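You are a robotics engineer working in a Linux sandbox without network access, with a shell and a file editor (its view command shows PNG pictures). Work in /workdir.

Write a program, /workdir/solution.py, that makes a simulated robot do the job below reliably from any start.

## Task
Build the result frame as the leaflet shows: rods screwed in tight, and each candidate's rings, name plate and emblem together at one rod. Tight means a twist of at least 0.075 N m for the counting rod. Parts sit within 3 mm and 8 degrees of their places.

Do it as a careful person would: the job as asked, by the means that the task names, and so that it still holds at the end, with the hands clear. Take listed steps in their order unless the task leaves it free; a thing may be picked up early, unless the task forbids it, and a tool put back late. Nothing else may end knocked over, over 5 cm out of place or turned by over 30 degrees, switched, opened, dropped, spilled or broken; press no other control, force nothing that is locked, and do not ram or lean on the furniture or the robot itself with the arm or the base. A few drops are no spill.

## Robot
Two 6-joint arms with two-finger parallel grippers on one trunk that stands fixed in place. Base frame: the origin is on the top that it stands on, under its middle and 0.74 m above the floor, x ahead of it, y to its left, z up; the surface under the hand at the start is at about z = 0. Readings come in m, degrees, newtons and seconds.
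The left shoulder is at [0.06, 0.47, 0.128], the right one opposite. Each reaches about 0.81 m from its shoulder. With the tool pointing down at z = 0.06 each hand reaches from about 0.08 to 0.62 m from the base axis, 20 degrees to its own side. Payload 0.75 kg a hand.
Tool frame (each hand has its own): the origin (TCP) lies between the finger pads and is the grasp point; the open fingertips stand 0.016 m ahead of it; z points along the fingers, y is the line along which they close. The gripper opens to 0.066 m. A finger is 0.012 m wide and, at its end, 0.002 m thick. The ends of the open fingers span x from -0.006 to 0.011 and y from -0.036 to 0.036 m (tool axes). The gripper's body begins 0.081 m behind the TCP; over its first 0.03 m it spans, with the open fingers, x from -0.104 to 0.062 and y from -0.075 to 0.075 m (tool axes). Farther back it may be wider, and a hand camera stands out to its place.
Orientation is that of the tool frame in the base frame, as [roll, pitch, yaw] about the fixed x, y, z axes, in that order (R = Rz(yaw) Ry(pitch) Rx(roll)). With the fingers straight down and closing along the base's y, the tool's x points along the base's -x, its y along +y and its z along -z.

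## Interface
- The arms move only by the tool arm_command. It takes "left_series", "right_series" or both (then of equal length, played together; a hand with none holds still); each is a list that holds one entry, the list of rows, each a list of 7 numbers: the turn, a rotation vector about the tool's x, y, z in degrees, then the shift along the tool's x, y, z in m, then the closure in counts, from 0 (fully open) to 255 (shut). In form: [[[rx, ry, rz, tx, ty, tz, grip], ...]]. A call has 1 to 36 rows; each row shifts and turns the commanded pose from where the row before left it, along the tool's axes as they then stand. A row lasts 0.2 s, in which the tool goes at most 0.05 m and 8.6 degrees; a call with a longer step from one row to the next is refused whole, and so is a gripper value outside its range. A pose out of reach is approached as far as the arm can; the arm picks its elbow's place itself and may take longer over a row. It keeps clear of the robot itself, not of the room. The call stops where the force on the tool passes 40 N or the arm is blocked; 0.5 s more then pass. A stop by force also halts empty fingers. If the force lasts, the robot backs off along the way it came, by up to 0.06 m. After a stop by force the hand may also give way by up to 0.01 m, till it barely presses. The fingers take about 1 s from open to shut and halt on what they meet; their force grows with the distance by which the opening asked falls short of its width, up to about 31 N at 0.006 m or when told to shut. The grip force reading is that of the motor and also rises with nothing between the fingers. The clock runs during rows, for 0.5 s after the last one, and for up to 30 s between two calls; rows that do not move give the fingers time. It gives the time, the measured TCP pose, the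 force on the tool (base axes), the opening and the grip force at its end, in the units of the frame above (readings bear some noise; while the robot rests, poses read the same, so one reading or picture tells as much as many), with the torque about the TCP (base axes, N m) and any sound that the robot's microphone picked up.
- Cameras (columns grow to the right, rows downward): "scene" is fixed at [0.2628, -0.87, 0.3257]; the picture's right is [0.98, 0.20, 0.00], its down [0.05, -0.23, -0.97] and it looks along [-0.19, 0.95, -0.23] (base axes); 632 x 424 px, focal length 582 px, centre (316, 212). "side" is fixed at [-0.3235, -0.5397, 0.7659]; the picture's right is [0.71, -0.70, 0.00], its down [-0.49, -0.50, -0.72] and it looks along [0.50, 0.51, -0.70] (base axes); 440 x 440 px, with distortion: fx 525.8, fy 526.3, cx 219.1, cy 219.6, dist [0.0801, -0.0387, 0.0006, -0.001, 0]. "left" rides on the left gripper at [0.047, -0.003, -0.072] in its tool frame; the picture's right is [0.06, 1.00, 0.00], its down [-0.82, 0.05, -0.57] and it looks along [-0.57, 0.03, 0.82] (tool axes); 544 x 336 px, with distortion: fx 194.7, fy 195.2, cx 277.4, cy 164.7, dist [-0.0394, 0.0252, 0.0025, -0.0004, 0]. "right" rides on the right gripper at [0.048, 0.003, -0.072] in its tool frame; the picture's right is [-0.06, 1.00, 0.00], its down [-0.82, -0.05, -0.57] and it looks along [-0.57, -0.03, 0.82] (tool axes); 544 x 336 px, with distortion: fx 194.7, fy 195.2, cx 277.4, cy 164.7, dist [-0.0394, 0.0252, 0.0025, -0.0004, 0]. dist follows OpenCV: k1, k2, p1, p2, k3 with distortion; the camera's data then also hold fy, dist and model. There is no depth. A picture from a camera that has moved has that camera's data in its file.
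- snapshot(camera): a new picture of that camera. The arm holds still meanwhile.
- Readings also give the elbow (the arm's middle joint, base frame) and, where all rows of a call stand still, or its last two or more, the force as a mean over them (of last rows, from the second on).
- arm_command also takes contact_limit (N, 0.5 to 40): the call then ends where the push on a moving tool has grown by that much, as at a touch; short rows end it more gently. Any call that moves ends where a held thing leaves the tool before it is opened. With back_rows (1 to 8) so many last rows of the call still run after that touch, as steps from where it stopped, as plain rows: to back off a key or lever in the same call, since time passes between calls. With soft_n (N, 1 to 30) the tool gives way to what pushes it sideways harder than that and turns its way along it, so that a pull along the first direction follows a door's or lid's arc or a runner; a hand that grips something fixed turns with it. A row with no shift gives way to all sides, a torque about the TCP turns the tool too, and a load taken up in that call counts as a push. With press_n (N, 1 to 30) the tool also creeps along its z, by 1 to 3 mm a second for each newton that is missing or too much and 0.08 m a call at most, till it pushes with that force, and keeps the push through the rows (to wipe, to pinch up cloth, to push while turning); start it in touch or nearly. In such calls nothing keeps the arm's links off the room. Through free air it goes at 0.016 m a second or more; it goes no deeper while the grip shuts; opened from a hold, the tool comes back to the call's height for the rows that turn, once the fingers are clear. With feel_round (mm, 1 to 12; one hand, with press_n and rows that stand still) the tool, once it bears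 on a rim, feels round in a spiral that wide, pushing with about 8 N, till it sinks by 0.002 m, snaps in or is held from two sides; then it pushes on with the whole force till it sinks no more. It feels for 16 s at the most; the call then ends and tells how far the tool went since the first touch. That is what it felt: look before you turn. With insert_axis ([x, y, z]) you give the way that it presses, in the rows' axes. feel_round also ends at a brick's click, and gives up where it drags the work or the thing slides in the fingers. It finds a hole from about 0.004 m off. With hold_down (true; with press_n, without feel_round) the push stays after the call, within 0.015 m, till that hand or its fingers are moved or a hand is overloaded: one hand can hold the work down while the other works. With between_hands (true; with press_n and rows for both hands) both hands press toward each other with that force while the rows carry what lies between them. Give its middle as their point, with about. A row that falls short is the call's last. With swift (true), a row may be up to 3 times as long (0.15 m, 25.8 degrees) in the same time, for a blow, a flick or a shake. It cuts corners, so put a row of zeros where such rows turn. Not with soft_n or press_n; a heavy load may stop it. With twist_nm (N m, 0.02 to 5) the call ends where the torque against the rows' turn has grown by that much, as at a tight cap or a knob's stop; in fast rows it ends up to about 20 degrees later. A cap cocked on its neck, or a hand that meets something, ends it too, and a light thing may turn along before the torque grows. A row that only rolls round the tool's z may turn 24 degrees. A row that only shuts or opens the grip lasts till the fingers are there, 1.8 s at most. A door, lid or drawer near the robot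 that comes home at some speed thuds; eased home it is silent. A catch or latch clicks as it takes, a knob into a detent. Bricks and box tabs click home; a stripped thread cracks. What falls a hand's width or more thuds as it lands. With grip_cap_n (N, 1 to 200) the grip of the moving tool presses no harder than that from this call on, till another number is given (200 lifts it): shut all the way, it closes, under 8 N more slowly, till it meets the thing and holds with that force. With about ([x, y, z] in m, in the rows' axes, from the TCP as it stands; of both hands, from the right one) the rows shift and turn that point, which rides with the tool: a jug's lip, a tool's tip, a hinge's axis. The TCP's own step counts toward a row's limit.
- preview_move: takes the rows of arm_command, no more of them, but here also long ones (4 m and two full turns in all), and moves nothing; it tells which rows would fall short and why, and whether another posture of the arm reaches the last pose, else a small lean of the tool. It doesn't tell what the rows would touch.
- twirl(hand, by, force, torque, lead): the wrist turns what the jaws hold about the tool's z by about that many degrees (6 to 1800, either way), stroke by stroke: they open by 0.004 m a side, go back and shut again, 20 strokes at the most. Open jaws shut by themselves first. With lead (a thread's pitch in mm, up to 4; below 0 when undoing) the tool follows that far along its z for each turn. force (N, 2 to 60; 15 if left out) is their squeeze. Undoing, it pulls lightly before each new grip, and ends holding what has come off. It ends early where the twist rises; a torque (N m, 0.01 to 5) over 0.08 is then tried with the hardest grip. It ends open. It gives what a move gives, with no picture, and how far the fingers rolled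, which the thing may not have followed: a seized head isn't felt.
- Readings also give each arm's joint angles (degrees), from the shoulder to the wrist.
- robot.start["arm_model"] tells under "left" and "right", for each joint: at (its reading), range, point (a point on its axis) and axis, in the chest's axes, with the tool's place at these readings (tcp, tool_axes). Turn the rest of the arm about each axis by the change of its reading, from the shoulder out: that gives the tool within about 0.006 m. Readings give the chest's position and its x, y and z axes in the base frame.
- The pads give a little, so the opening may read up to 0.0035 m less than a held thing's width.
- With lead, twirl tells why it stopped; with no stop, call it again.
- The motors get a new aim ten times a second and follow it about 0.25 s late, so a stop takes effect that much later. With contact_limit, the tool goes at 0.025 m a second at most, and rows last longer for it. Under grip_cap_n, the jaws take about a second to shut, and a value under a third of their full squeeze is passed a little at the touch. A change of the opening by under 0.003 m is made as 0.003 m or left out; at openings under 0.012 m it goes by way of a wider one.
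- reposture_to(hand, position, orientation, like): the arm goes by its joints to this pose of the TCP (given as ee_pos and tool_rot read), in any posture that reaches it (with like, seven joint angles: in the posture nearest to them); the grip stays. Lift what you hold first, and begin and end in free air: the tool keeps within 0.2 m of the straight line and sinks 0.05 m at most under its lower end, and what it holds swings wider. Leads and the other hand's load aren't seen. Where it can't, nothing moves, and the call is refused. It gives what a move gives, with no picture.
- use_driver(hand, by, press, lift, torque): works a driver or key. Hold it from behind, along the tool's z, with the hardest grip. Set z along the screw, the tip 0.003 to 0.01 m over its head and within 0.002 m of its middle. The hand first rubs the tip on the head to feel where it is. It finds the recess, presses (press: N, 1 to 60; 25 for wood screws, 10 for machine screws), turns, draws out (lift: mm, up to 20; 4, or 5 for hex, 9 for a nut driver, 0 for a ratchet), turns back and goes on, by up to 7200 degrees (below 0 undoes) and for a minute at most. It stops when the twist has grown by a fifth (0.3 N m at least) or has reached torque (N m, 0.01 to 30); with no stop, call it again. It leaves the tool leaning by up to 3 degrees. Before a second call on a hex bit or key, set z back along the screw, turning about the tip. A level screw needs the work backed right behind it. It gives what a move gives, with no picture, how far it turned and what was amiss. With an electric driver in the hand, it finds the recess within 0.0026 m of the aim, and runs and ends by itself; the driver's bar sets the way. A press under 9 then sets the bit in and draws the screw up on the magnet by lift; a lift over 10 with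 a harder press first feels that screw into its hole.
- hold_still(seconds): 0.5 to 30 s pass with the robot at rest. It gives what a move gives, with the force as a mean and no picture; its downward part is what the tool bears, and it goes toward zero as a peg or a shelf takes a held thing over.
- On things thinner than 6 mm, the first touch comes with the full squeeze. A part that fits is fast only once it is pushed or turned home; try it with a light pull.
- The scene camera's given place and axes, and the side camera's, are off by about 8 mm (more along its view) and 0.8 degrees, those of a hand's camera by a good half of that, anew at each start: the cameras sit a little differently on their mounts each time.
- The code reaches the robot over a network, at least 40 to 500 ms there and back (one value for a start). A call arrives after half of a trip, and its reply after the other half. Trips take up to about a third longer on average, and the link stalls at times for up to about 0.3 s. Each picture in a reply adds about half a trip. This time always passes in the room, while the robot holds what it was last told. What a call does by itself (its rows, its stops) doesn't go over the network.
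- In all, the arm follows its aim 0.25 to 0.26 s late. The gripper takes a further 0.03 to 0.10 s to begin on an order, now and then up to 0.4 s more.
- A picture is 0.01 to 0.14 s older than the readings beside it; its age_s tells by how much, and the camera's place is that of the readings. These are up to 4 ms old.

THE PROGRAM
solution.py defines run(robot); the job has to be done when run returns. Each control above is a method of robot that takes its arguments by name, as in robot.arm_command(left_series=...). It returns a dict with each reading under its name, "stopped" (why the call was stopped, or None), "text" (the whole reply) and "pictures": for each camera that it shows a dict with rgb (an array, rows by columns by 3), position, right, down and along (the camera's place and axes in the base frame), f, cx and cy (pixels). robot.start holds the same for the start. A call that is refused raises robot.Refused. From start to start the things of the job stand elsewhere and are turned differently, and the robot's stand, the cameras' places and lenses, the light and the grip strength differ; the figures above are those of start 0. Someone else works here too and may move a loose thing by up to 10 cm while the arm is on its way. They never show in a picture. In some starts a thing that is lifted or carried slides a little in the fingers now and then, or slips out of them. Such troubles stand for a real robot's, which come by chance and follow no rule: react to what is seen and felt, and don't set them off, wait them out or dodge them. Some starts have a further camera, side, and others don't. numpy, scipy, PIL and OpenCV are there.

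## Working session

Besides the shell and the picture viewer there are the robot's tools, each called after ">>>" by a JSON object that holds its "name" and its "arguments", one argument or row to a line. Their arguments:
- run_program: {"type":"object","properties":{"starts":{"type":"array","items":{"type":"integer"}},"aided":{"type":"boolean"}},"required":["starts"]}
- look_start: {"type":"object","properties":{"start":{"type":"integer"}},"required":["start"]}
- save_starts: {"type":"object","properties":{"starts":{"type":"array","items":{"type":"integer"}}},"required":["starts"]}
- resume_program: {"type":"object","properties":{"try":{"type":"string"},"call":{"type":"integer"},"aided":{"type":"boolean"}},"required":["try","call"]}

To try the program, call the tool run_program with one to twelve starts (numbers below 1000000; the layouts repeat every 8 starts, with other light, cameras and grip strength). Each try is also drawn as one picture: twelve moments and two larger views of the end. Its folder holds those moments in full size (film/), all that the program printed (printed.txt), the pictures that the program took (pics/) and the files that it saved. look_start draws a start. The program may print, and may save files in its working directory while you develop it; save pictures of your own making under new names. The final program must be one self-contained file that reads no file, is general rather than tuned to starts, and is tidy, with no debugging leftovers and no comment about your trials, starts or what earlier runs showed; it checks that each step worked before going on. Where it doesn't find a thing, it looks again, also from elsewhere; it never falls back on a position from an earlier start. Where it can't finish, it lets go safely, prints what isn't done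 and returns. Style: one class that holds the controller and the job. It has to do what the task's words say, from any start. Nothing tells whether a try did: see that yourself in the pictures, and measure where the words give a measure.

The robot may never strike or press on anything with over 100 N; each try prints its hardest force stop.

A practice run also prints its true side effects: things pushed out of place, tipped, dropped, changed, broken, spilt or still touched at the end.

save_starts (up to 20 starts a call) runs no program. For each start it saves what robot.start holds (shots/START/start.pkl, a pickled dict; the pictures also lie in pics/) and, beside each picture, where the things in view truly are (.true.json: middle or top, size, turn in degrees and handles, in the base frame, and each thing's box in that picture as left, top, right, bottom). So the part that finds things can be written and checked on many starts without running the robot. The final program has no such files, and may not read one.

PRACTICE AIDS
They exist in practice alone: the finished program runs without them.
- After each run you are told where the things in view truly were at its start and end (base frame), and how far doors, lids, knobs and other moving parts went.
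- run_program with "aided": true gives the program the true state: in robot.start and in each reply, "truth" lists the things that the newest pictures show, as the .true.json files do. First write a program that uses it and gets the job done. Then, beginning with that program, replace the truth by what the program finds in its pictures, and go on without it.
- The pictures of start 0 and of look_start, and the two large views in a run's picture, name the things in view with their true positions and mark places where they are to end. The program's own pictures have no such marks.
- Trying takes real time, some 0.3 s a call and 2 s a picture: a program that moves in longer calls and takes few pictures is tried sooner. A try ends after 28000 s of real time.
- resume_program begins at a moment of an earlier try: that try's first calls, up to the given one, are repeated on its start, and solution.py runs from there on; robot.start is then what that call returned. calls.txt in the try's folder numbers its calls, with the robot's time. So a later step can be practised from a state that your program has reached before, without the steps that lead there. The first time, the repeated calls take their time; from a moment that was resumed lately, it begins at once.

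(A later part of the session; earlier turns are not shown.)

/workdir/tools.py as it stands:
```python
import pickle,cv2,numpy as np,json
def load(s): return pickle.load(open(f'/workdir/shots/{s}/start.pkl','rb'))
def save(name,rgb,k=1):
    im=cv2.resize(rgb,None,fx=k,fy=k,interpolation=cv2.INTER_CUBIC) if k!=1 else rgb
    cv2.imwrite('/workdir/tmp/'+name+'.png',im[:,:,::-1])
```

View /workdir/tmp/a.png

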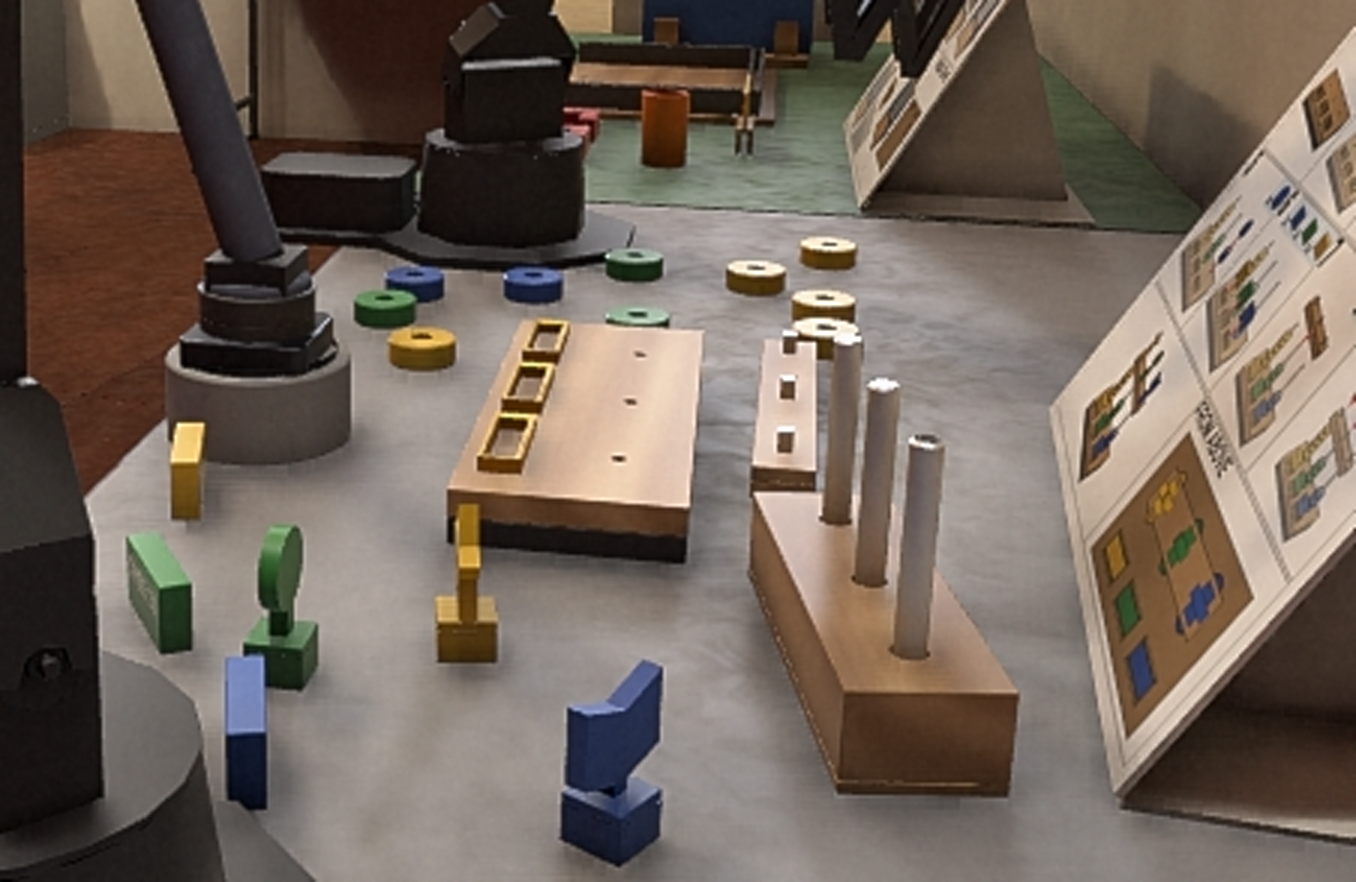

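View /workdir/tmp/b.png

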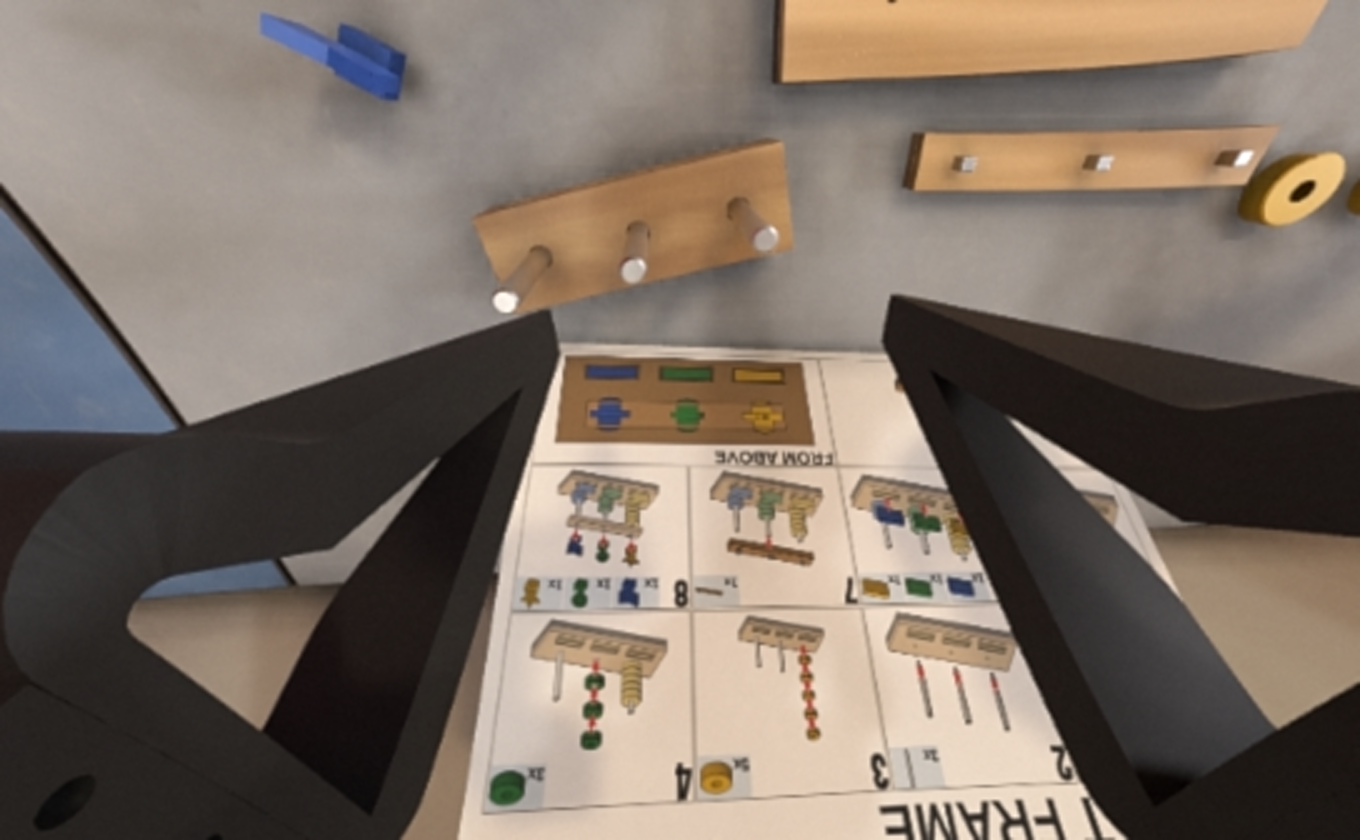

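View /workdir/tmp/c.png

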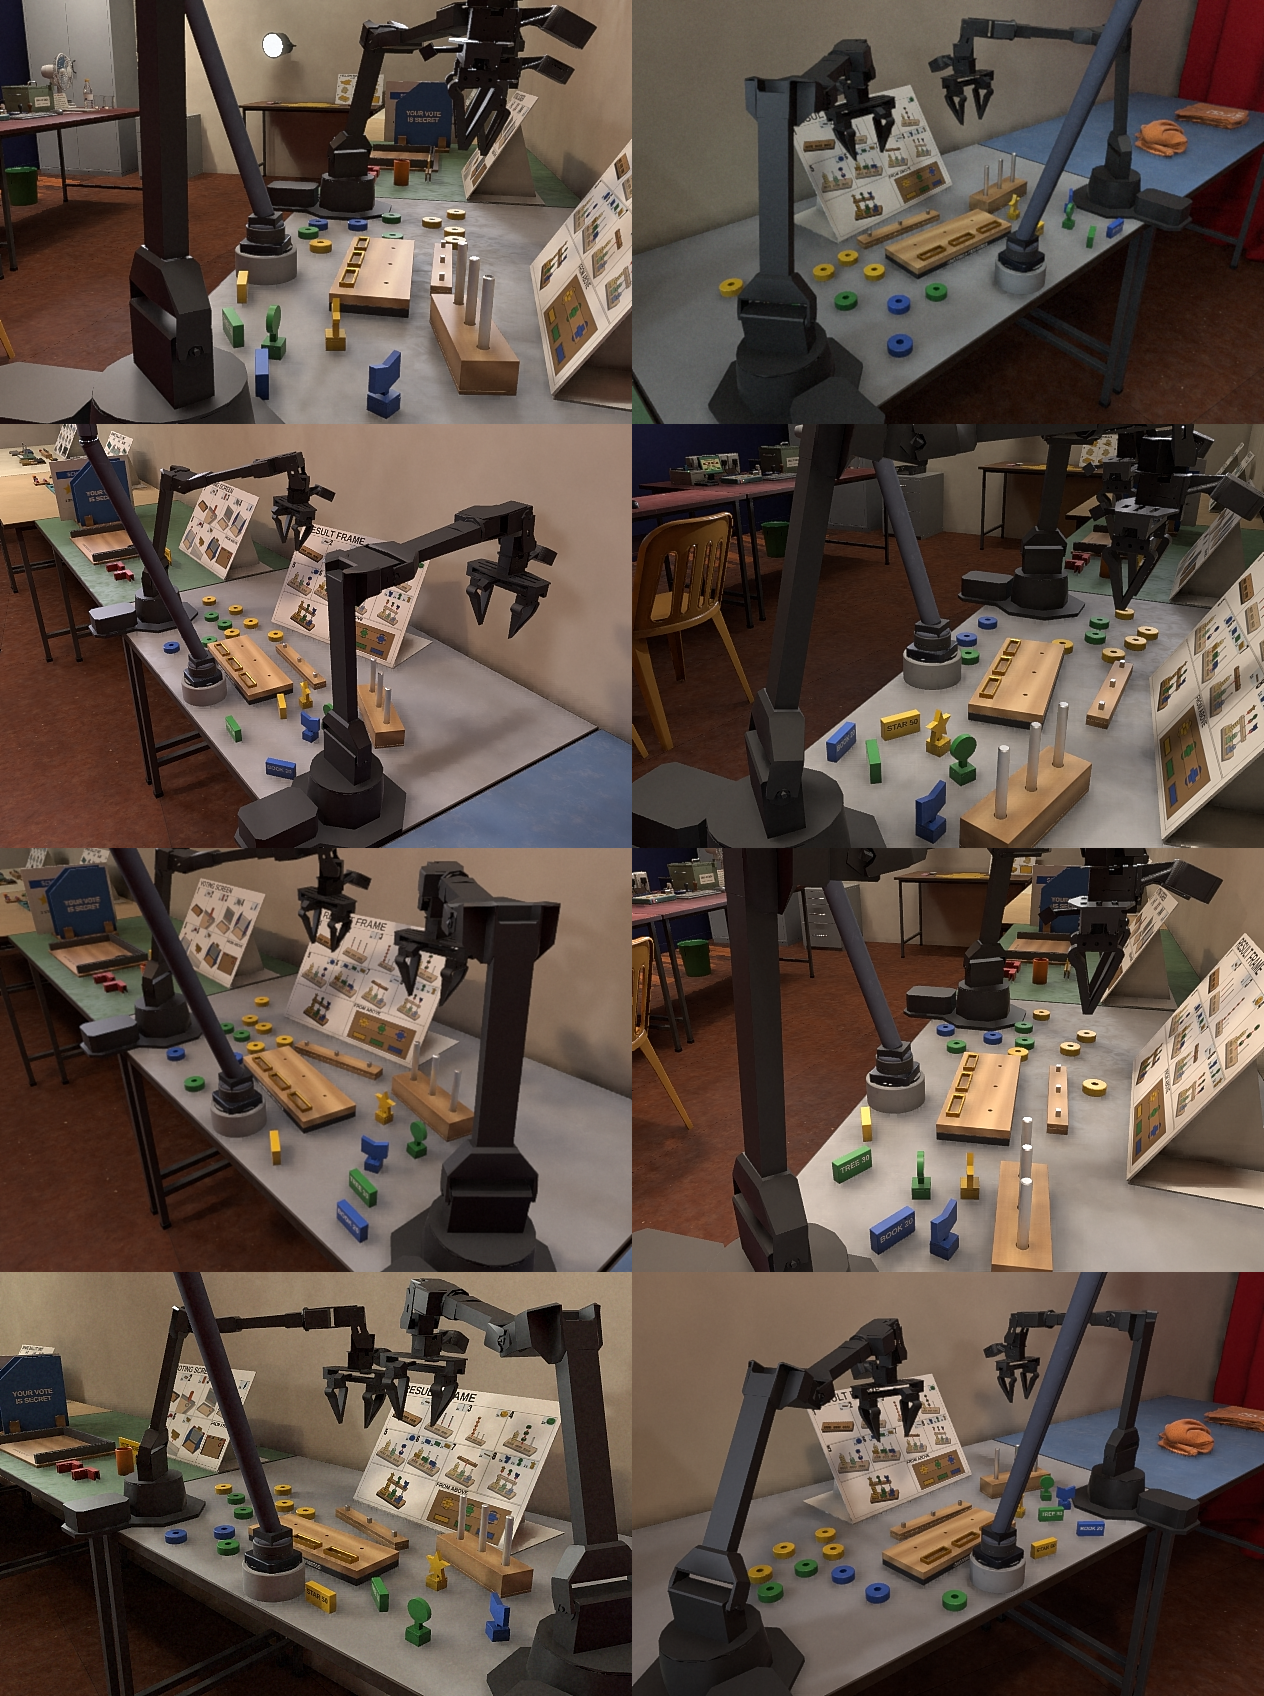

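```bash
cd /workdir; python3 -c "
import json,glob
for s in range(16):
    T={}
    for f in glob.glob(f'shots/{s}/pics/*.true.json'):
        for t in json.load(open(f))['things']:
            T[(t['name'],tuple(t['centre']))]=t
    print(s,' | '.join('%s %.3f %.3f %d'%(t['name'].split()[0][:4],*t['centre'][:2],t['yaw']) for k,t in sorted(T.items()) if t['name']!='vote ring'))
    if s<9: print('     rings',[tuple(t['centre'][:2]) for k,t in sorted(T.items()) if t['name']=='vote ring'])
names={}
for f in glob.glob('shots/*/pics/*.true.json'):
    for t in json.load(open(f))['things']: names[t['name']]=(t['size'],t['foot_top_z'],[k for k in t])
print(names)
"
```

```text
0 fram 0.180 0.013 -89 | name -0.007 -0.097 -74 | name 0.025 -0.231 -56 | name 0.094 -0.331 -73 | star 0.154 -0.224 -78 | tree 0.087 -0.261 -91
     rings [(0.019, 0.228), (0.026, 0.294), (0.061, 0.147), (0.108, 0.31), (0.173, 0.385), (0.187, 0.228), (0.26, 0.369), (0.306, 0.227), (0.306, 0.299), (0.313, 0.455)]
1 fram 0.188 0.006 -92 | name -0.035 -0.312 -89 | name -0.018 -0.236 -66 | name 0.086 -0.166 -86 | star 0.182 -0.208 -78 | tree 0.059 -0.264 -77
     rings [(0.01, 0.3), (0.077, 0.155), (0.097, 0.231), (0.173, 0.293), (0.211, 0.386), (0.213, 0.198), (0.284, 0.27), (0.284, 0.378), (0.296, 0.204), (0.361, 0.425)]
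2 fram 0.128 0.036 -95 | name -0.012 -0.176 -95 | name 0.006 -0.339 -51 | name 0.112 -0.159 -113 | star 0.169 -0.166 -100 | tree 0.162 -0.270 -88
     rings [(0.014, 0.252), (0.083, 0.303), (0.11, 0.227), (0.181, 0.373), (0.182, 0.236), (0.19, 0.3), (0.223, 0.486), (0.256, 0.268), (0.261, 0.377), (0.275, 0.158)]
3 fram 0.151 0.031 -83 | name -0.011 -0.261 -86 | name 0.040 -0.189 -126 | name 0.051 -0.282 -53 | star 0.106 -0.205 -103 | tree 0.160 -0.250 -121
     rings [(-0.005, 0.171), (-0.001, 0.28), (0.03, 0.092), (0.176, 0.217), (0.217, 0.386), (0.225, 0.295), (0.259, 0.473), (0.273, 0.214), (0.303, 0.297), (0.319, 0.367)]
4 fram 0.143 0.022 -99 | name -0.012 -0.322 -96 | name -0.002 -0.121 -120 | name 0.045 -0.283 -99 | star 0.210 -0.164 -91 | tree 0.183 -0.267 -101
     rings [(-0.008, 0.165), (0.02, 0.314), (0.11, 0.21), (0.178, 0.225), (0.18, 0.368), (0.188, 0.304), (0.25, 0.21), (0.254, 0.307), (0.254, 0.371), (0.35, 0.463)]
5 fram 0.147 0.033 -86 | name -0.008 -0.113 -65 | name 0.015 -0.218 -120 | name 0.113 -0.325 -120 | star 0.179 -0.221 -76 | tree 0.119 -0.237 -75
     rings [(0.001, 0.332), (0.048, 0.242), (0.114, 0.31), (0.171, 0.392), (0.18, 0.231), (0.185, 0.296), (0.202, 0.491), (0.281, 0.287), (0.312, 0.37), (0.332, 0.116)]
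6 fram 0.149 0.046 -90 | name 0.010 -0.095 -94 | name 0.079 -0.153 -127 | name 0.195 -0.412 -93 | star 0.187 -0.183 -99 | tree 0.035 -0.256 -97
     rings [(-0.001, 0.289), (0.037, 0.172), (0.078, 0.24), (0.176, 0.305), (0.185, 0.226), (0.226, 0.396), (0.251, 0.48), (0.267, 0.205), (0.27, 0.277), (0.348, 0.369)]
7 fram 0.135 -0.010 -82 | name -0.005 -0.278 -128 | name 0.002 -0.134 -101 | name 0.096 -0.271 -123 | star 0.159 -0.232 -66 | tree 0.182 -0.357 -129
     rings [(-0.013, 0.113), (0.088, 0.2), (0.177, 0.215), (0.206, 0.339), (0.21, 0.423), (0.241, 0.257), (0.264, 0.188), (0.274, 0.33), (0.33, 0.26), (0.338, 0.166)]
8 fram 0.180 0.013 -89 | name -0.007 -0.097 -74 | name 0.025 -0.231 -56 | name 0.094 -0.331 -73 | star 0.154 -0.224 -78 | tree 0.087 -0.261 -91
     rings [(0.019, 0.228), (0.026, 0.294), (0.061, 0.147), (0.108, 0.31), (0.173, 0.385), (0.187, 0.228), (0.26, 0.369), (0.306, 0.227), (0.306, 0.299), (0.313, 0.455)]
9 fram 0.188 0.006 -92 | name -0.035 -0.312 -89 | name -0.018 -0.236 -66 | name 0.086 -0.166 -86 | star 0.182 -0.208 -78 | tree 0.059 -0.264 -77
10 fram 0.128 0.036 -95 | name -0.012 -0.176 -95 | name 0.006 -0.339 -51 | name 0.112 -0.159 -113 | star 0.169 -0.166 -100 | tree 0.162 -0.270 -88
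11 fram 0.151 0.031 -83 | name -0.011 -0.261 -86 | name 0.040 -0.189 -126 | name 0.051 -0.282 -53 | star 0.106 -0.205 -103 | tree 0.160 -0.250 -121
12 fram 0.143 0.022 -99 | name -0.012 -0.322 -96 | name -0.002 -0.121 -120 | name 0.045 -0.283 -99 | star 0.210 -0.164 -91 | tree 0.183 -0.267 -101
13 fram 0.147 0.033 -86 | name -0.008 -0.113 -65 | name 0.015 -0.218 -120 | name 0.113 -0.325 -120 | star 0.179 -0.221 -76 | tree 0.119 -0.237 -75
14 fram 0.149 0.046 -90 | name 0.010 -0.095 -94 | name 0.079 -0.153 -127 | name 0.195 -0.412 -93 | star 0.187 -0.183 -99 | tree 0.035 -0.256 -97
15 fram 0.135 -0.010 -82 | name -0.005 -0.278 -128 | name 0.002 -0.134 -101 | name 0.096 -0.271 -123 | star 0.159 -0.232 -66 | tree 0.182 -0.357 -129
{'frame base': ([0.28, 0.11, 0.038], [0.0, 0.038], ['name', 'centre', 'size', 'yaw', 'tilt', 'foot_top_z', 'box']), 'vote ring': ([0.042, 0.042, 0.016], [0.0, 0.016], ['name', 'centre', 'size', 'yaw', 'tilt', 'foot_top_z']), 'name plate': ([0.056, 0.014, 0.03], [0.0, 0.03], ['name', 'centre', 'size', 'yaw', 'tilt', 'foot_top_z']), 'star emblem': ([0.046, 0.024, 0.063], [0.0, 0.063], ['name', 'centre', 'size', 'yaw', 'tilt', 'foot_top_z']), 'tree emblem': ([0.036, 0.024, 0.062], [0.0, 0.062], ['name', 'centre', 'size', 'yaw', 'tilt', 'foot_top_z'])}
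```

```bash
cd /workdir; cat > solution.py <<'E'
import numpy as np, pickle
from scipy.spatial.transform import Rotation as Rot
def pose(r,h): return np.array(r[h+'_ee_pos']), Rot.from_euler('xyz',r[h+'_tool_rot'],degrees=True).as_matrix()
def rows(p0,R0,p1,R1,g,step=0.03,ang=7):
    rv=Rot.from_matrix(R0.T@R1).as_rotvec()
    n=max(1,int(np.ceil(max(np.linalg.norm(p1-p0)/step,np.degrees(np.linalg.norm(rv))/ang))))
    out=[];R=R0
    for i in range(n):
        out.append([*np.degrees(rv/n),*(R.T@(p1-p0)/n),g]); R=R@Rot.from_rotvec(rv/n).as_matrix()
    return [[float(v) for v in r] for r in out]
DOWN=np.diag([-1.,1,-1])
def run(robot):
    r=robot.start
    for t in r['truth']: print(t)
    def show(tag,r,h='right'): print(tag,r['time'],r[h+'_ee_pos'],r[h+'_tool_rot'],r[h+'_wrist_force'],r[h+'_moment'],r[h+'_width'],r['stopped'],list(r.get('pictures',{})))
    show('s',r)
    for i in range(2):
        r=robot.arm_command(right_series=[[[0,0,0,0,0,0,0]]]); show('zero',r)
    print(r['text']); print(list(r))
    for d in (0.04,-0.04,0.04,-0.04,0.002,0.002,0.002,0.002,-0.002,-0.002,-0.002,-0.002):
        r=robot.arm_command(right_series=[[[0,0,0,0,0,d,0]]]); show('z%g'%d,r)
    for d in (0.04,-0.04,0.002,0.002,0.002,0.002,-0.002,-0.002,-0.002,-0.002):
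        r=robot.arm_command(right_series=[[[0,0,0,d,0,0,0]]]); show('x%g'%d,r)
    p,R=pose(r,'left')
    r=robot.arm_command(left_series=[rows(p,R,np.array([.25,.3,.25]),DOWN,0)]);show('l',r,'left')
    for tgt,tilt in (((.40,-.06,.22),15),((.40,-0.06,.14),15),((.38,0.02,.20),15),((.38,0.02,.13),15)):
        p,R=pose(r,'right')
        R1=Rot.from_euler('y',-tilt,degrees=True).as_matrix()@DOWN
        r=robot.arm_command(right_series=[rows(p,R,np.array(tgt),R1,0)]);show('go',r)
        s=robot.snapshot(camera='right'); print(list(s))
    print(s['text'])
E
```

```text
(no output)
```

>>> {"name": "run_program", "arguments": {
  "starts": [0],
  "aided": true
}}

```text
start 0: the program ran to its end; ended at 30 s after 33 calls; force stops 0; side effects: none; picture: runs/003_start0/film.png
truly, at the start (base frame, m): frame base middle [0.18, 0.013, 0.019], turned -89.0 degrees; vote ring middle [0.306, 0.227, 0.008], turned -76.0 degrees; vote ring middle [0.306, 0.299, 0.008], turned -100.0 degrees; vote ring middle [0.26, 0.369, 0.008], turned -105.0 degrees; vote ring middle [0.313, 0.455, 0.008], turned -73.0 degrees; vote ring middle [0.061, 0.147, 0.008], turned -91.0 degrees; name plate middle [-0.007, -0.097, 0.015], turned -74.0 degrees; star emblem middle [0.154, -0.224, 0.032], turned -78.0 degrees; vote ring middle [0.187, 0.228, 0.008], turned -57.0 degrees; vote ring middle [0.173, 0.385, 0.008], turned -88.0 degrees; vote ring middle [0.019, 0.228, 0.008], turned -87.0 degrees; name plate middle [0.025, -0.231, 0.015], turned -56.0 degrees; tree emblem middle [0.087, -0.261, 0.031], turned -91.0 degrees; vote ring middle [0.026, 0.294, 0.008], turned -114.0 degrees; vote ring middle [0.108, 0.31, 0.008], turned -80.0 degrees; name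 plate middle [0.094, -0.331, 0.015], turned -73.0 degrees
truly, at the end (base frame, m): frame base middle [0.18, 0.013, 0.019], turned -89.0 degrees; vote ring middle [0.306, 0.227, 0.008], turned -76.0 degrees; vote ring middle [0.306, 0.299, 0.008], turned -100.0 degrees; vote ring middle [0.26, 0.369, 0.008], turned -105.0 degrees; vote ring middle [0.313, 0.455, 0.008], turned -73.0 degrees; vote ring middle [0.061, 0.147, 0.008], turned -91.0 degrees; name plate middle [-0.007, -0.097, 0.015], turned -74.0 degrees; star emblem middle [0.154, -0.224, 0.032], turned -78.0 degrees; vote ring middle [0.187, 0.228, 0.008], turned -57.0 degrees; vote ring middle [0.173, 0.385, 0.008], turned -88.0 degrees; vote ring middle [0.019, 0.228, 0.008], turned -87.0 degrees; name plate middle [0.025, -0.231, 0.015], turned -56.0 degrees; tree emblem middle [0.087, -0.261, 0.031], turned -91.0 degrees; vote ring middle [0.026, 0.294, 0.008], turned -114.0 degrees; vote ring middle [0.108, 0.31, 0.008], turned -80.0 degrees; name plate middle [0.094, -0.331, 0.015], turned -73.0 degrees
3.1, 4.9, 3.0] [-0.11, -0.02, -0.01] 0.0661 None []
z0.002 8.5 [0.2993, -0.189, 0.2531] [-179.3, -0.6, -179.8] [3.4, 5.5, 3.8] [-0.07, 0.01, -0.01] 0.0661 None []
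z-0.002 9.4 [0.2989, -0.1895, 0.2528] [-179.1, -0.8, -179.8] [0.3, 0.0, -1.1] [0.02, -0.09, 0.01] 0.0661 None []
z-0.002 10.2 [0.2982, -0.1904, 0.2533] [-178.8, -1.0, -179.8] [-2.2, -3.0, -4.9] [0.02, -0.11, -0.02] 0.0661 None []
z-0.002 11.1 [0.2984, -0.1905, 0.2561] [-178.9, -0.9, -179.8] [-2.4, -3.9, -4.1] [0.0, -0.07, 0.02] 0.0661 None []
z-0.002 11.9 [0.298, -0.1906, 0.2582] [-178.9, -0.9, -179.8] [-3.4, -3.4, -4.5] [0.02, -0.14, 0.0] 0.0661 None []
x0.04 12.8 [0.2617, -0.1884, 0.2607] [-179.1, -0.7, -179.5] [4.7, 6.3, 3.5] [-0.07, -0.02, 0.1] 0.0661 None []
x-0.04 13.6 [0.2957, -0.1926, 0.2612] [-179.3, -0.7, 180.0] [-3.8, -5.6, -5.3] [0.07, -0.01, -0.11] 0.0661 None []
x0.002 14.5 [0.2967, -0.1914, 0.261] [-179.2, -0.7, -180.0] [-2.7, -2.1, -1.7] [-0.01, 0.02, -0.09] 0.0661 None []
x0.002 15.3 [0.2967, -0.1914, 0.261] [-179.2, -0.7, -180.0] [0.5, 0.0, 0.5] [-0.1, 0.02, 0.04] 0.0661 None []
x0.002 16.2 [0.2959, -0.1904, 0.2609] [-179.3, -0.7, -179.8] [3.9, 3.3, 3.5] [-0.05, 0.04, 0.09] 0.0661 None []
x0.002 17.1 [0.294, -0.19, 0.2593] [-179.1, -0.8, -179.8] [5.3, 5.3, 4.1] [-0.06, 0.04, 0.08] 0.0661 None []
x-0.002 17.9 [0.2936, -0.1898, 0.2592] [-179.1, -0.9, -179.8] [1.5, 0.9, 0.0] [0.0, 0.01, 0.04] 0.0661 None []
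x-0.002 18.8 [0.2936, -0.1898, 0.2593] [-179.1, -0.9, -179.8] [-2.6, -1.5, -2.5] [0.01, -0.05, -0.03] 0.0661 None []
x-0.002 19.6 [0.2939, -0.1897, 0.2597] [-179.1, -0.8, -179.8] [-3.8, -4.0, -5.0] [0.07, -0.05, -0.11] 0.0661 None []
x-0.002 20.5 [0.2953, -0.1904, 0.2606] [-179.2, -0.7, -179.8] [-4.5, -5.6, -3.2] [0.0, -0.05, -0.09] 0.0661 None []
l 22.7 [0.2501, 0.2983, 0.2508] [-179.7, 0.4, -179.8] [3.6, -4.2, 2.5] [-0.08, -0.09, 0.06] 0.0661 None []
go 24.6 [0.4037, -0.0618, 0.2199] [-179.8, 14.4, 180.0] [-5.9, -10.6, -5.0] [0.06, 0.01, 0.05] 0.0661 None []
['stopped', 'text', 'taken', 'truth', 'pictures']
go 26.1 [0.4032, -0.0567, 0.1318] [-179.4, 14.9, -179.7] [8.4, 9.7, 0.7] [-0.01, 0.07, 0.1] 0.0661 None []
['stopped', 'text', 'taken', 'truth', 'pictures']
go 27.9 [0.3801, 0.0075, 0.1979] [179.7, 15.7, 179.7] [-1.9, -4.2, 0.0] [0.07, 0.01, -0.01] 0.0661 None []
['stopped', 'text', 'taken', 'truth', 'pictures']
go 29.6 [0.3818, 0.0197, 0.1248] [-179.7, 15.0, -179.6] [3.7, 5.3, 0.8] [-0.02, -0.04, 0.05] 0.0661 None []
['stopped', 'text', 'taken', 'truth', 'pictures']
taken
```

```bash
cd /workdir; ls runs/003_start0 runs/003_start0/*/; cut -c1-220 runs/003_start0/printed.txt | sed -n '14,56p'; head -5 runs/003_start0/calls.txt | cut -c1-300; python3 -c "
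from tools import *
import glob
fs=sorted(glob.glob('runs/003_start0/pics/*right.png'))[-4:]
ims=[cv2.resize(cv2.imread(f)[::-1,::-1],None,fx=1.7,fy=1.7,interpolation=cv2.INTER_CUBIC) for f in fs]
cv2.imwrite('tmp/a.png',np.vstack([np.hstack(ims[:2]),np.hstack(ims[2:])]))
"
```

```text
runs/003_start0:
calls.txt
film
film.png
pics
printed.txt
solution.py

runs/003_start0/film/:
00_0s.png
01_5s.png
02_5s.png
03_10s.png
04_10s.png
05_15s.png
06_15s.png
07_20s.png
08_20s.png
09_26s.png
10_26s.png
11_30s.png

runs/003_start0/pics/:
000_left.json
000_left.png
000_right.json
000_right.png
000_scene.json
000_scene.png
000_side.json
000_side.png
031_right.json
031_right.png
034_right.json
034_right.png
036_right.json
036_right.png
038_right.json
038_right.png
{'name': 'vote ring', 'centre': [0.026, 0.294, 0.008], 'size': [0.042, 0.042, 0.016], 'yaw': -114.0, 'tilt': 0, 'foot_top_z': [0.0, 0.016]}
{'name': 'vote ring', 'centre': [0.108, 0.31, 0.008], 'size': [0.042, 0.042, 0.016], 'yaw': -80.0, 'tilt': 0, 'foot_top_z': [0.0, 0.016]}
{'name': 'name plate', 'centre': [0.094, -0.331, 0.015], 'size': [0.056, 0.014, 0.03], 'yaw': -73.0, 'tilt': 0, 'foot_top_z': [0.0, 0.03]}
s 0.0 [0.299, -0.1897, 0.261] [-179.1, -0.7, -179.8] [0.3, -0.5, 0.2] [0.04, -0.03, 0.01] 0.0661 None ['scene', 'right', 'left', 'side']
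zero 0.8 [0.2993, -0.1892, 0.261] [-179.2, -0.7, -179.7] [1.3, 1.8, 0.9] [-0.12, 0.05, 0.0] 0.0661 None []
zero 1.7 [0.2993, -0.1892, 0.261] [-179.2, -0.7, -179.7] [1.5, 1.6, 1.3] [-0.1, 0.03, -0.03] 0.0661 None []
time: 1.7
left_ee_pos: [0.3407, 0.0896, 0.2174]
left_tool_rot: [179.1, -0.8, 179.6]
left_wrist_force: [2.6, -4.7, 3.2]
left_mean force: [2.94, -4.39, 3.14]
left_moment: [0.1, 0.0, 0.03]
left_width: 0.0661
left_grasp_force: 0.1
left_joint angles: [53.6, 24.8, 0.0, 57.3, 0.1, 99.2, 53.1]
left_elbow: [0.1669, 0.3252, 0.375]
right_ee_pos: [0.2993, -0.1892, 0.261]
right_tool_rot: [-179.2, -0.7, -179.7]
right_wrist_force: [1.5, 1.6, 1.3]
right_mean force: [1.54, 1.68, 1.15]
right_moment: [-0.1, 0.03, -0.03]
right_width: 0.0661
right_grasp_force: 0.0
right_joint angles: [49.6, 2.9, 0.0, 80.2, 0.0, 98.0, 49.3]
right_elbow: [0.1079, -0.413, 0.425]
right joints allow a turn about the tool's z of: [120.0, -220.0]
chest position: [-0.0, -0.0001, 0.1282]
chest axes: [[1.0, 0.0, 0.0], [0.0, 1.0, 0.0], [0.0, 0.0, 1.0]]
['stopped', 'text', 'time', 'left_ee_pos', 'left_tool_rot', 'left_wrist_force', 'left_mean force', 'left_moment', 'left_width', 'left_grasp_force', 'left_joint angles', 'left_elbow', 'right_ee_pos', 'right_tool_rot', 'ri
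z0.04 2.5 [0.3001, -0.1887, 0.2205] [-179.0, -0.9, -179.8] [4.8, 6.6, 2.0] [-0.07, -0.02, 0.02] 0.0661 None []
z-0.04 3.4 [0.2979, -0.1906, 0.2564] [-178.8, -1.0, -179.8] [-1.8, -1.7, -2.3] [-0.04, -0.06, -0.01] 0.0661 None []
z0.04 4.2 [0.2997, -0.1892, 0.2203] [-179.0, -0.9, -179.8] [4.8, 5.7, 1.1] [-0.1, -0.02, -0.06] 0.0661 None []
z-0.04 5.1 [0.2978, -0.191, 0.2551] [-178.7, -1.1, -179.8] [-1.5, -0.9, -3.6] [-0.03, -0.04, 0.04] 0.0661 None []
z0.002 6.0 [0.298, -0.1907, 0.2566] [-178.9, -1.0, -179.8] [0.8, 0.3, -0.4] [-0.1, 0.02, -0.03] 0.0661 None []
z0.002 6.8 [0.299, -0.1893, 0.2567] [-179.2, -0.6, -179.8] [1.5, 4.2, 2.8] [-0.11, -0.02, -0.02] 0.0661 None []
z0.002 7.7 [0.2997, -0.1888, 0.2558] [-179.3, -0.6, -179.8] [3.1, 4.9, 3.0] [-0.11, -0.02, -0.01] 0.0661 None []
z0.002 8.5 [0.2993, -0.189, 0.2531] [-179.3, -0.6, -179.8] [3.4, 5.5, 3.8] [-0.07, 0.01, -0.01] 0.0661 None []
z-0.002 9.4 [0.2989, -0.1895, 0.2528] [-179.1, -0.8, -179.8] [0.3, 0.0, -1.1] [0.02, -0.09, 0.01] 0.0661 None []
z-0.002 10.2 [0.2982, -0.1904, 0.2533] [-178.8, -1.0, -179.8] [-2.2, -3.0, -4.9] [0.02, -0.11, -0.02] 0.0661 None []
z-0.002 11.1 [0.2984, -0.1905, 0.2561] [-178.9, -0.9, -179.8] [-2.4, -3.9, -4.1] [0.0, -0.07, 0.02] 0.0661 None []
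z-0.002 11.9 [0.298, -0.1906, 0.2582] [-178.9, -0.9, -179.8] [-3.4, -3.4, -4.5] [0.02, -0.14, 0.0] 0.0661 None []
x0.04 12.8 [0.2617, -0.1884, 0.2607] [-179.1, -0.7, -179.5] [4.7, 6.3, 3.5] [-0.07, -0.02, 0.1] 0.0661 None []
x-0.04 13.6 [0.2957, -0.1926, 0.2612] [-179.3, -0.7, 180.0] [-3.8, -5.6, -5.3] [0.07, -0.01, -0.11] 0.0661 None []
1 0.8 s arm_command
2 1.7 s arm_command
3 2.5 s arm_command
4 3.4 s arm_command
5 4.2 s arm_command
```

View /workdir/tmp/a.png

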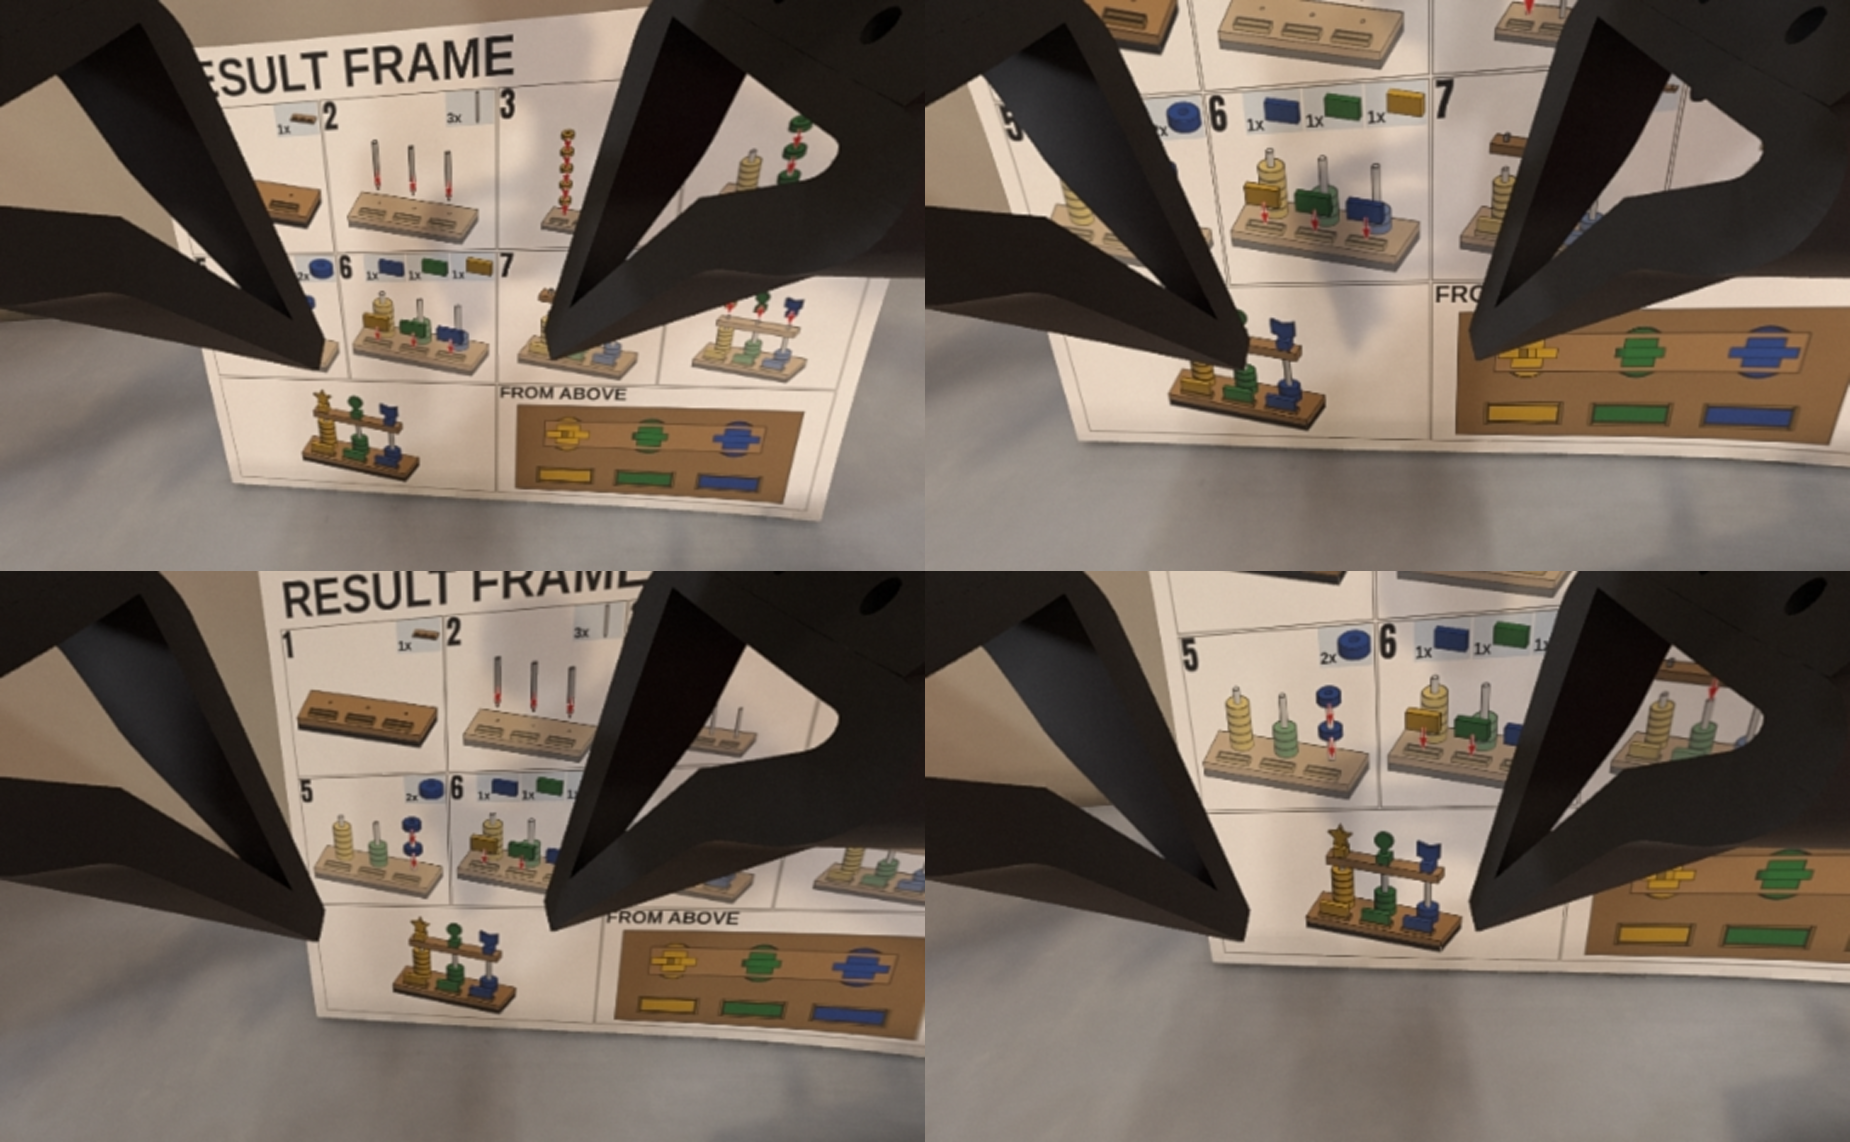

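View /workdir/runs/003_start0/film.png

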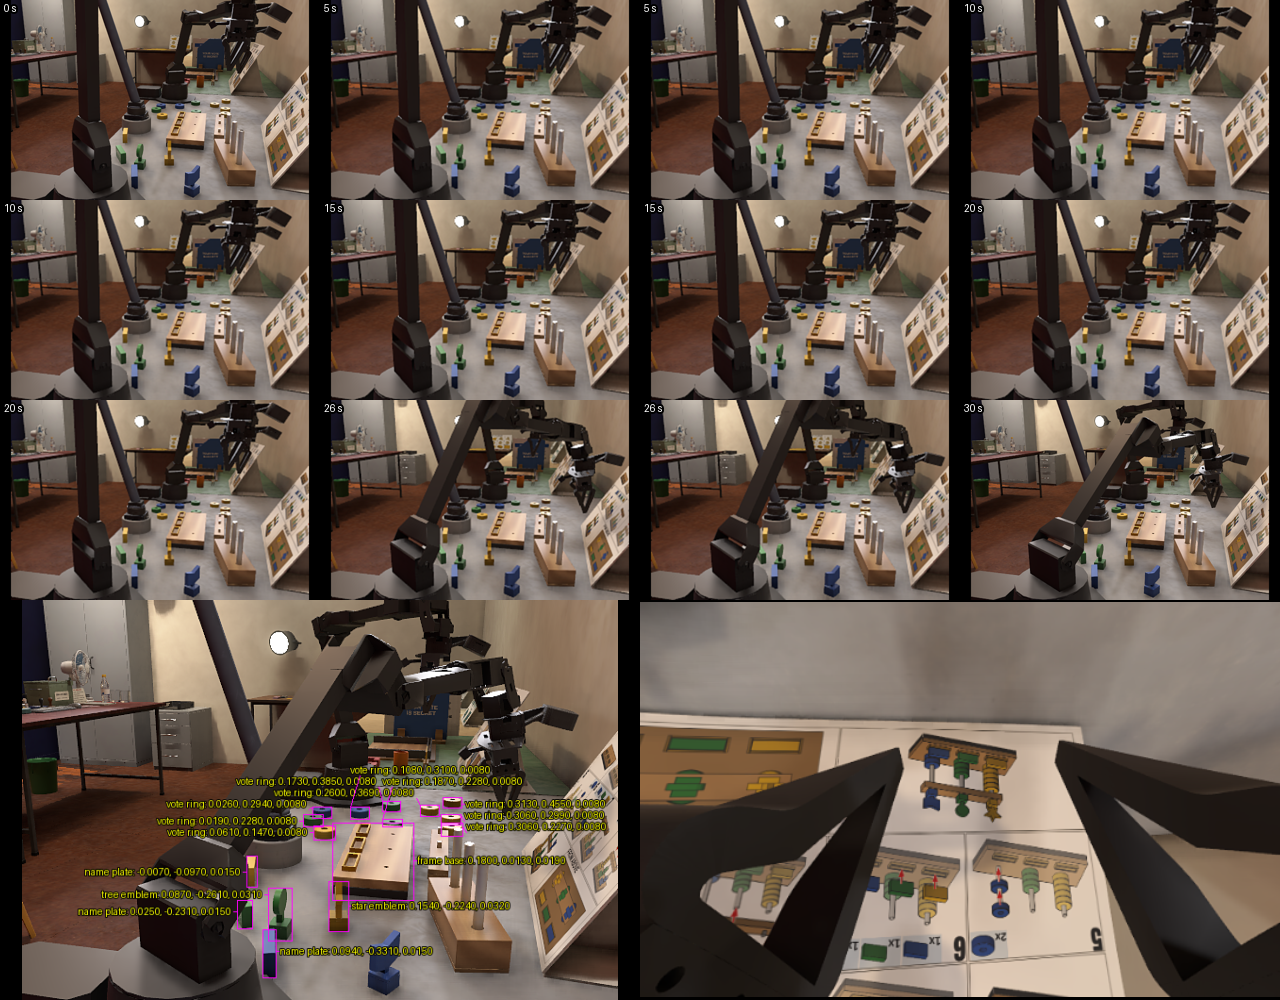

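```bash
cd /workdir
cat > xlib.py <<'E'
import numpy as np, pickle, cv2
from scipy.spatial.transform import Rotation as Rot
def rv(v): return Rot.from_rotvec(v).as_matrix()
def Rz(d): return rv([0,0,np.radians(d)])
def Ry(d): return rv([0,np.radians(d),0])
def Rx(d): return rv([np.radians(d),0,0])
DOWN=np.diag([-1.,1,-1])
def tool(az,tilt=0,roll=0):
    """camera looks towards azimuth az; tilt>0 leans the fingers that way"""
    return Rz(az)@Ry(-tilt)@Rx(roll)@DOWN
def pose(r,h): return np.array(r[h+'_ee_pos']), Rot.from_euler('xyz',r[h+'_tool_rot'],degrees=True).as_matrix()
def mkrows(p0,R0,p1,R1,g,step=0.035,ang=7.5):
    w=Rot.from_matrix(R0.T@R1).as_rotvec()
    n=max(1,int(np.ceil(max(np.linalg.norm(p1-p0)/step,np.degrees(np.linalg.norm(w))/ang))))
    out=[];R=R0
    for i in range(n):
        out.append([*np.degrees(w/n),*(R.T@(p1-p0)/n),g]); R=R@rv(w/n)
    return [[float(v) for v in r] for r in out]
class X:
    def __init__(s,robot):
        s.robot=robot; s.r=robot.start; s.cmd={h:pose(s.r,h) for h in('left','right')}; s.g={h:(0 if s.r[h+'_width']>0.06 else 255) for h in s.cmd}; s.log=[]
    def go(s,h,p=None,R=None,g=None,step=0.035,wait=0,**kw):
        p0,R0=s.cmd[h]; p=p0 if p is None else np.array(p,float); R=R0 if R is None else R
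        if g is not None: s.g[h]=g
        rows=mkrows(p0,R0,p,R,s.g[h],step)+[[0,0,0,0,0,0,s.g[h]]]*wait
        for i in range(0,len(rows),36):
            s.r=s.robot.arm_command(**{h+'_series':[rows[i:i+36]]},**kw)
        s.cmd[h]=(p,R)
        if s.r['stopped']: print('STOP',s.r['stopped']); s.cmd[h]=pose(s.r,h)
        return s.r
    def show(s,tag,h):
        r=s.r; print(tag,r['time'],r[h+'_ee_pos'],r[h+'_tool_rot'],'F',r[h+'_wrist_force'],'M',r[h+'_moment'],r[h+'_width'],r[h+'_grasp_force'],r[h+'_joint angles'])
    def snap(s,cam,tag=''):
        x=s.robot.snapshot(camera=cam)
        s.log.append(dict(tag=tag,cam=cam,pic=x['pictures'][cam],r={k:v for k,v in s.r.items() if k not in('pictures','text')},cmd=dict(s.cmd),truth=x.get('truth')))
    def dump(s,name='log.pkl'):
        pickle.dump(dict(log=s.log,start=s.robot.start),open(name,'wb'))
E
cat > e1.py <<'E'
def run(robot):
    x=X(robot)
    x.go('left',[.25,.33,.27],tool(0))
    P=[(.12,-.05,.26,0,-10),(.14,0,.16,0,-5),(.17,0,.10,0,0),(.13,0.0,.085,0,0),(.2,-.04,.10,0,0),(.21,0.0,.075,90,10),(.16,-.02,.09,90,15),(.2,-.03,.2,90,0),(.2,-.1,.15,90,10),(.2,-.15,.10,90,15),
       (.25,-.08,.2,45,0),(.28,0.02,.10,0,10),(.30,0.0,.08,90,25),(.29,-.02,.2,90,10),(.27,-.17,.2,0,0),(.31,-.19,.175,0,0),(.33,-.27,.18,90,0),(.22,-.2,.17,0,25),
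       (.2,-.2,.25,180,-10),(.2,-.3,.2,160,0),(.13,-.23,.12,0,0),(.13,-.23,.12,90,0),(.17,-.24,.12,160,10),(.2,-.33,.11,0,0),(.2,-.33,.12,90,0),(.1,-.2,.2,90,0),(.02,-.15,.1,90,0),(.15,-.1,.22,90,0)]
    for i,(a,b,c,az,t) in enumerate(P):
        x.go('right',[a,b,c],tool(az,t)); x.show(i,'right'); x.snap('right',i)
    x.go('right',[.25,-.3,.25],tool(45))
    P=[(.2,.3,.27,0,-10),(.15,.25,.25,-90,-10),(.2,.2,.2,-90,0),(.2,.1,.2,-90,0),(.2,.08,.1,-90,0),(.15,.05,.12,0,0),(.25,.05,.15,-160,0),(.187,.228,.1,-60,0),(.187,.228,.05,-60,0),(.05,.2,.15,-90,0),(.3,.3,.15,-30,0),(.25,.2,.22,-160,-10),(.22,.06,.2,-90,0)]
    for i,(a,b,c,az,t) in enumerate(P):
        x.go('left',[a,b,c],tool(az,t)); x.show(i,'left'); x.snap('left',i)
    # one gripper seen by the other
    x.go('left',[.22,.06,.25],tool(-90,0))
    x.go('right',[.22,-.12,.27],tool(90,60)); x.snap('right','g0')
    x.go('left',None,tool(0,0)); x.snap('right','g1')
    x.go('left',None,None,g=255,wait=5); x.snap('right','g2'); x.snap('left','g2')
    x.go('left',None,tool(-90,0)); x.snap('right','g3')
    x.go('left',None,None,g=200,wait=5); x.snap('left','g200'); x.show('g200','left')
    x.go('left',None,None,g=128,wait=5); x.snap('left','g128'); x.show('g128','left')
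    x.go('left',None,None,g=64,wait=5); x.snap('left','g64'); x.show('g64','left')
    x.dump()
E
cat xlib.py e1.py > solution.py
```

```text
(no output)
```

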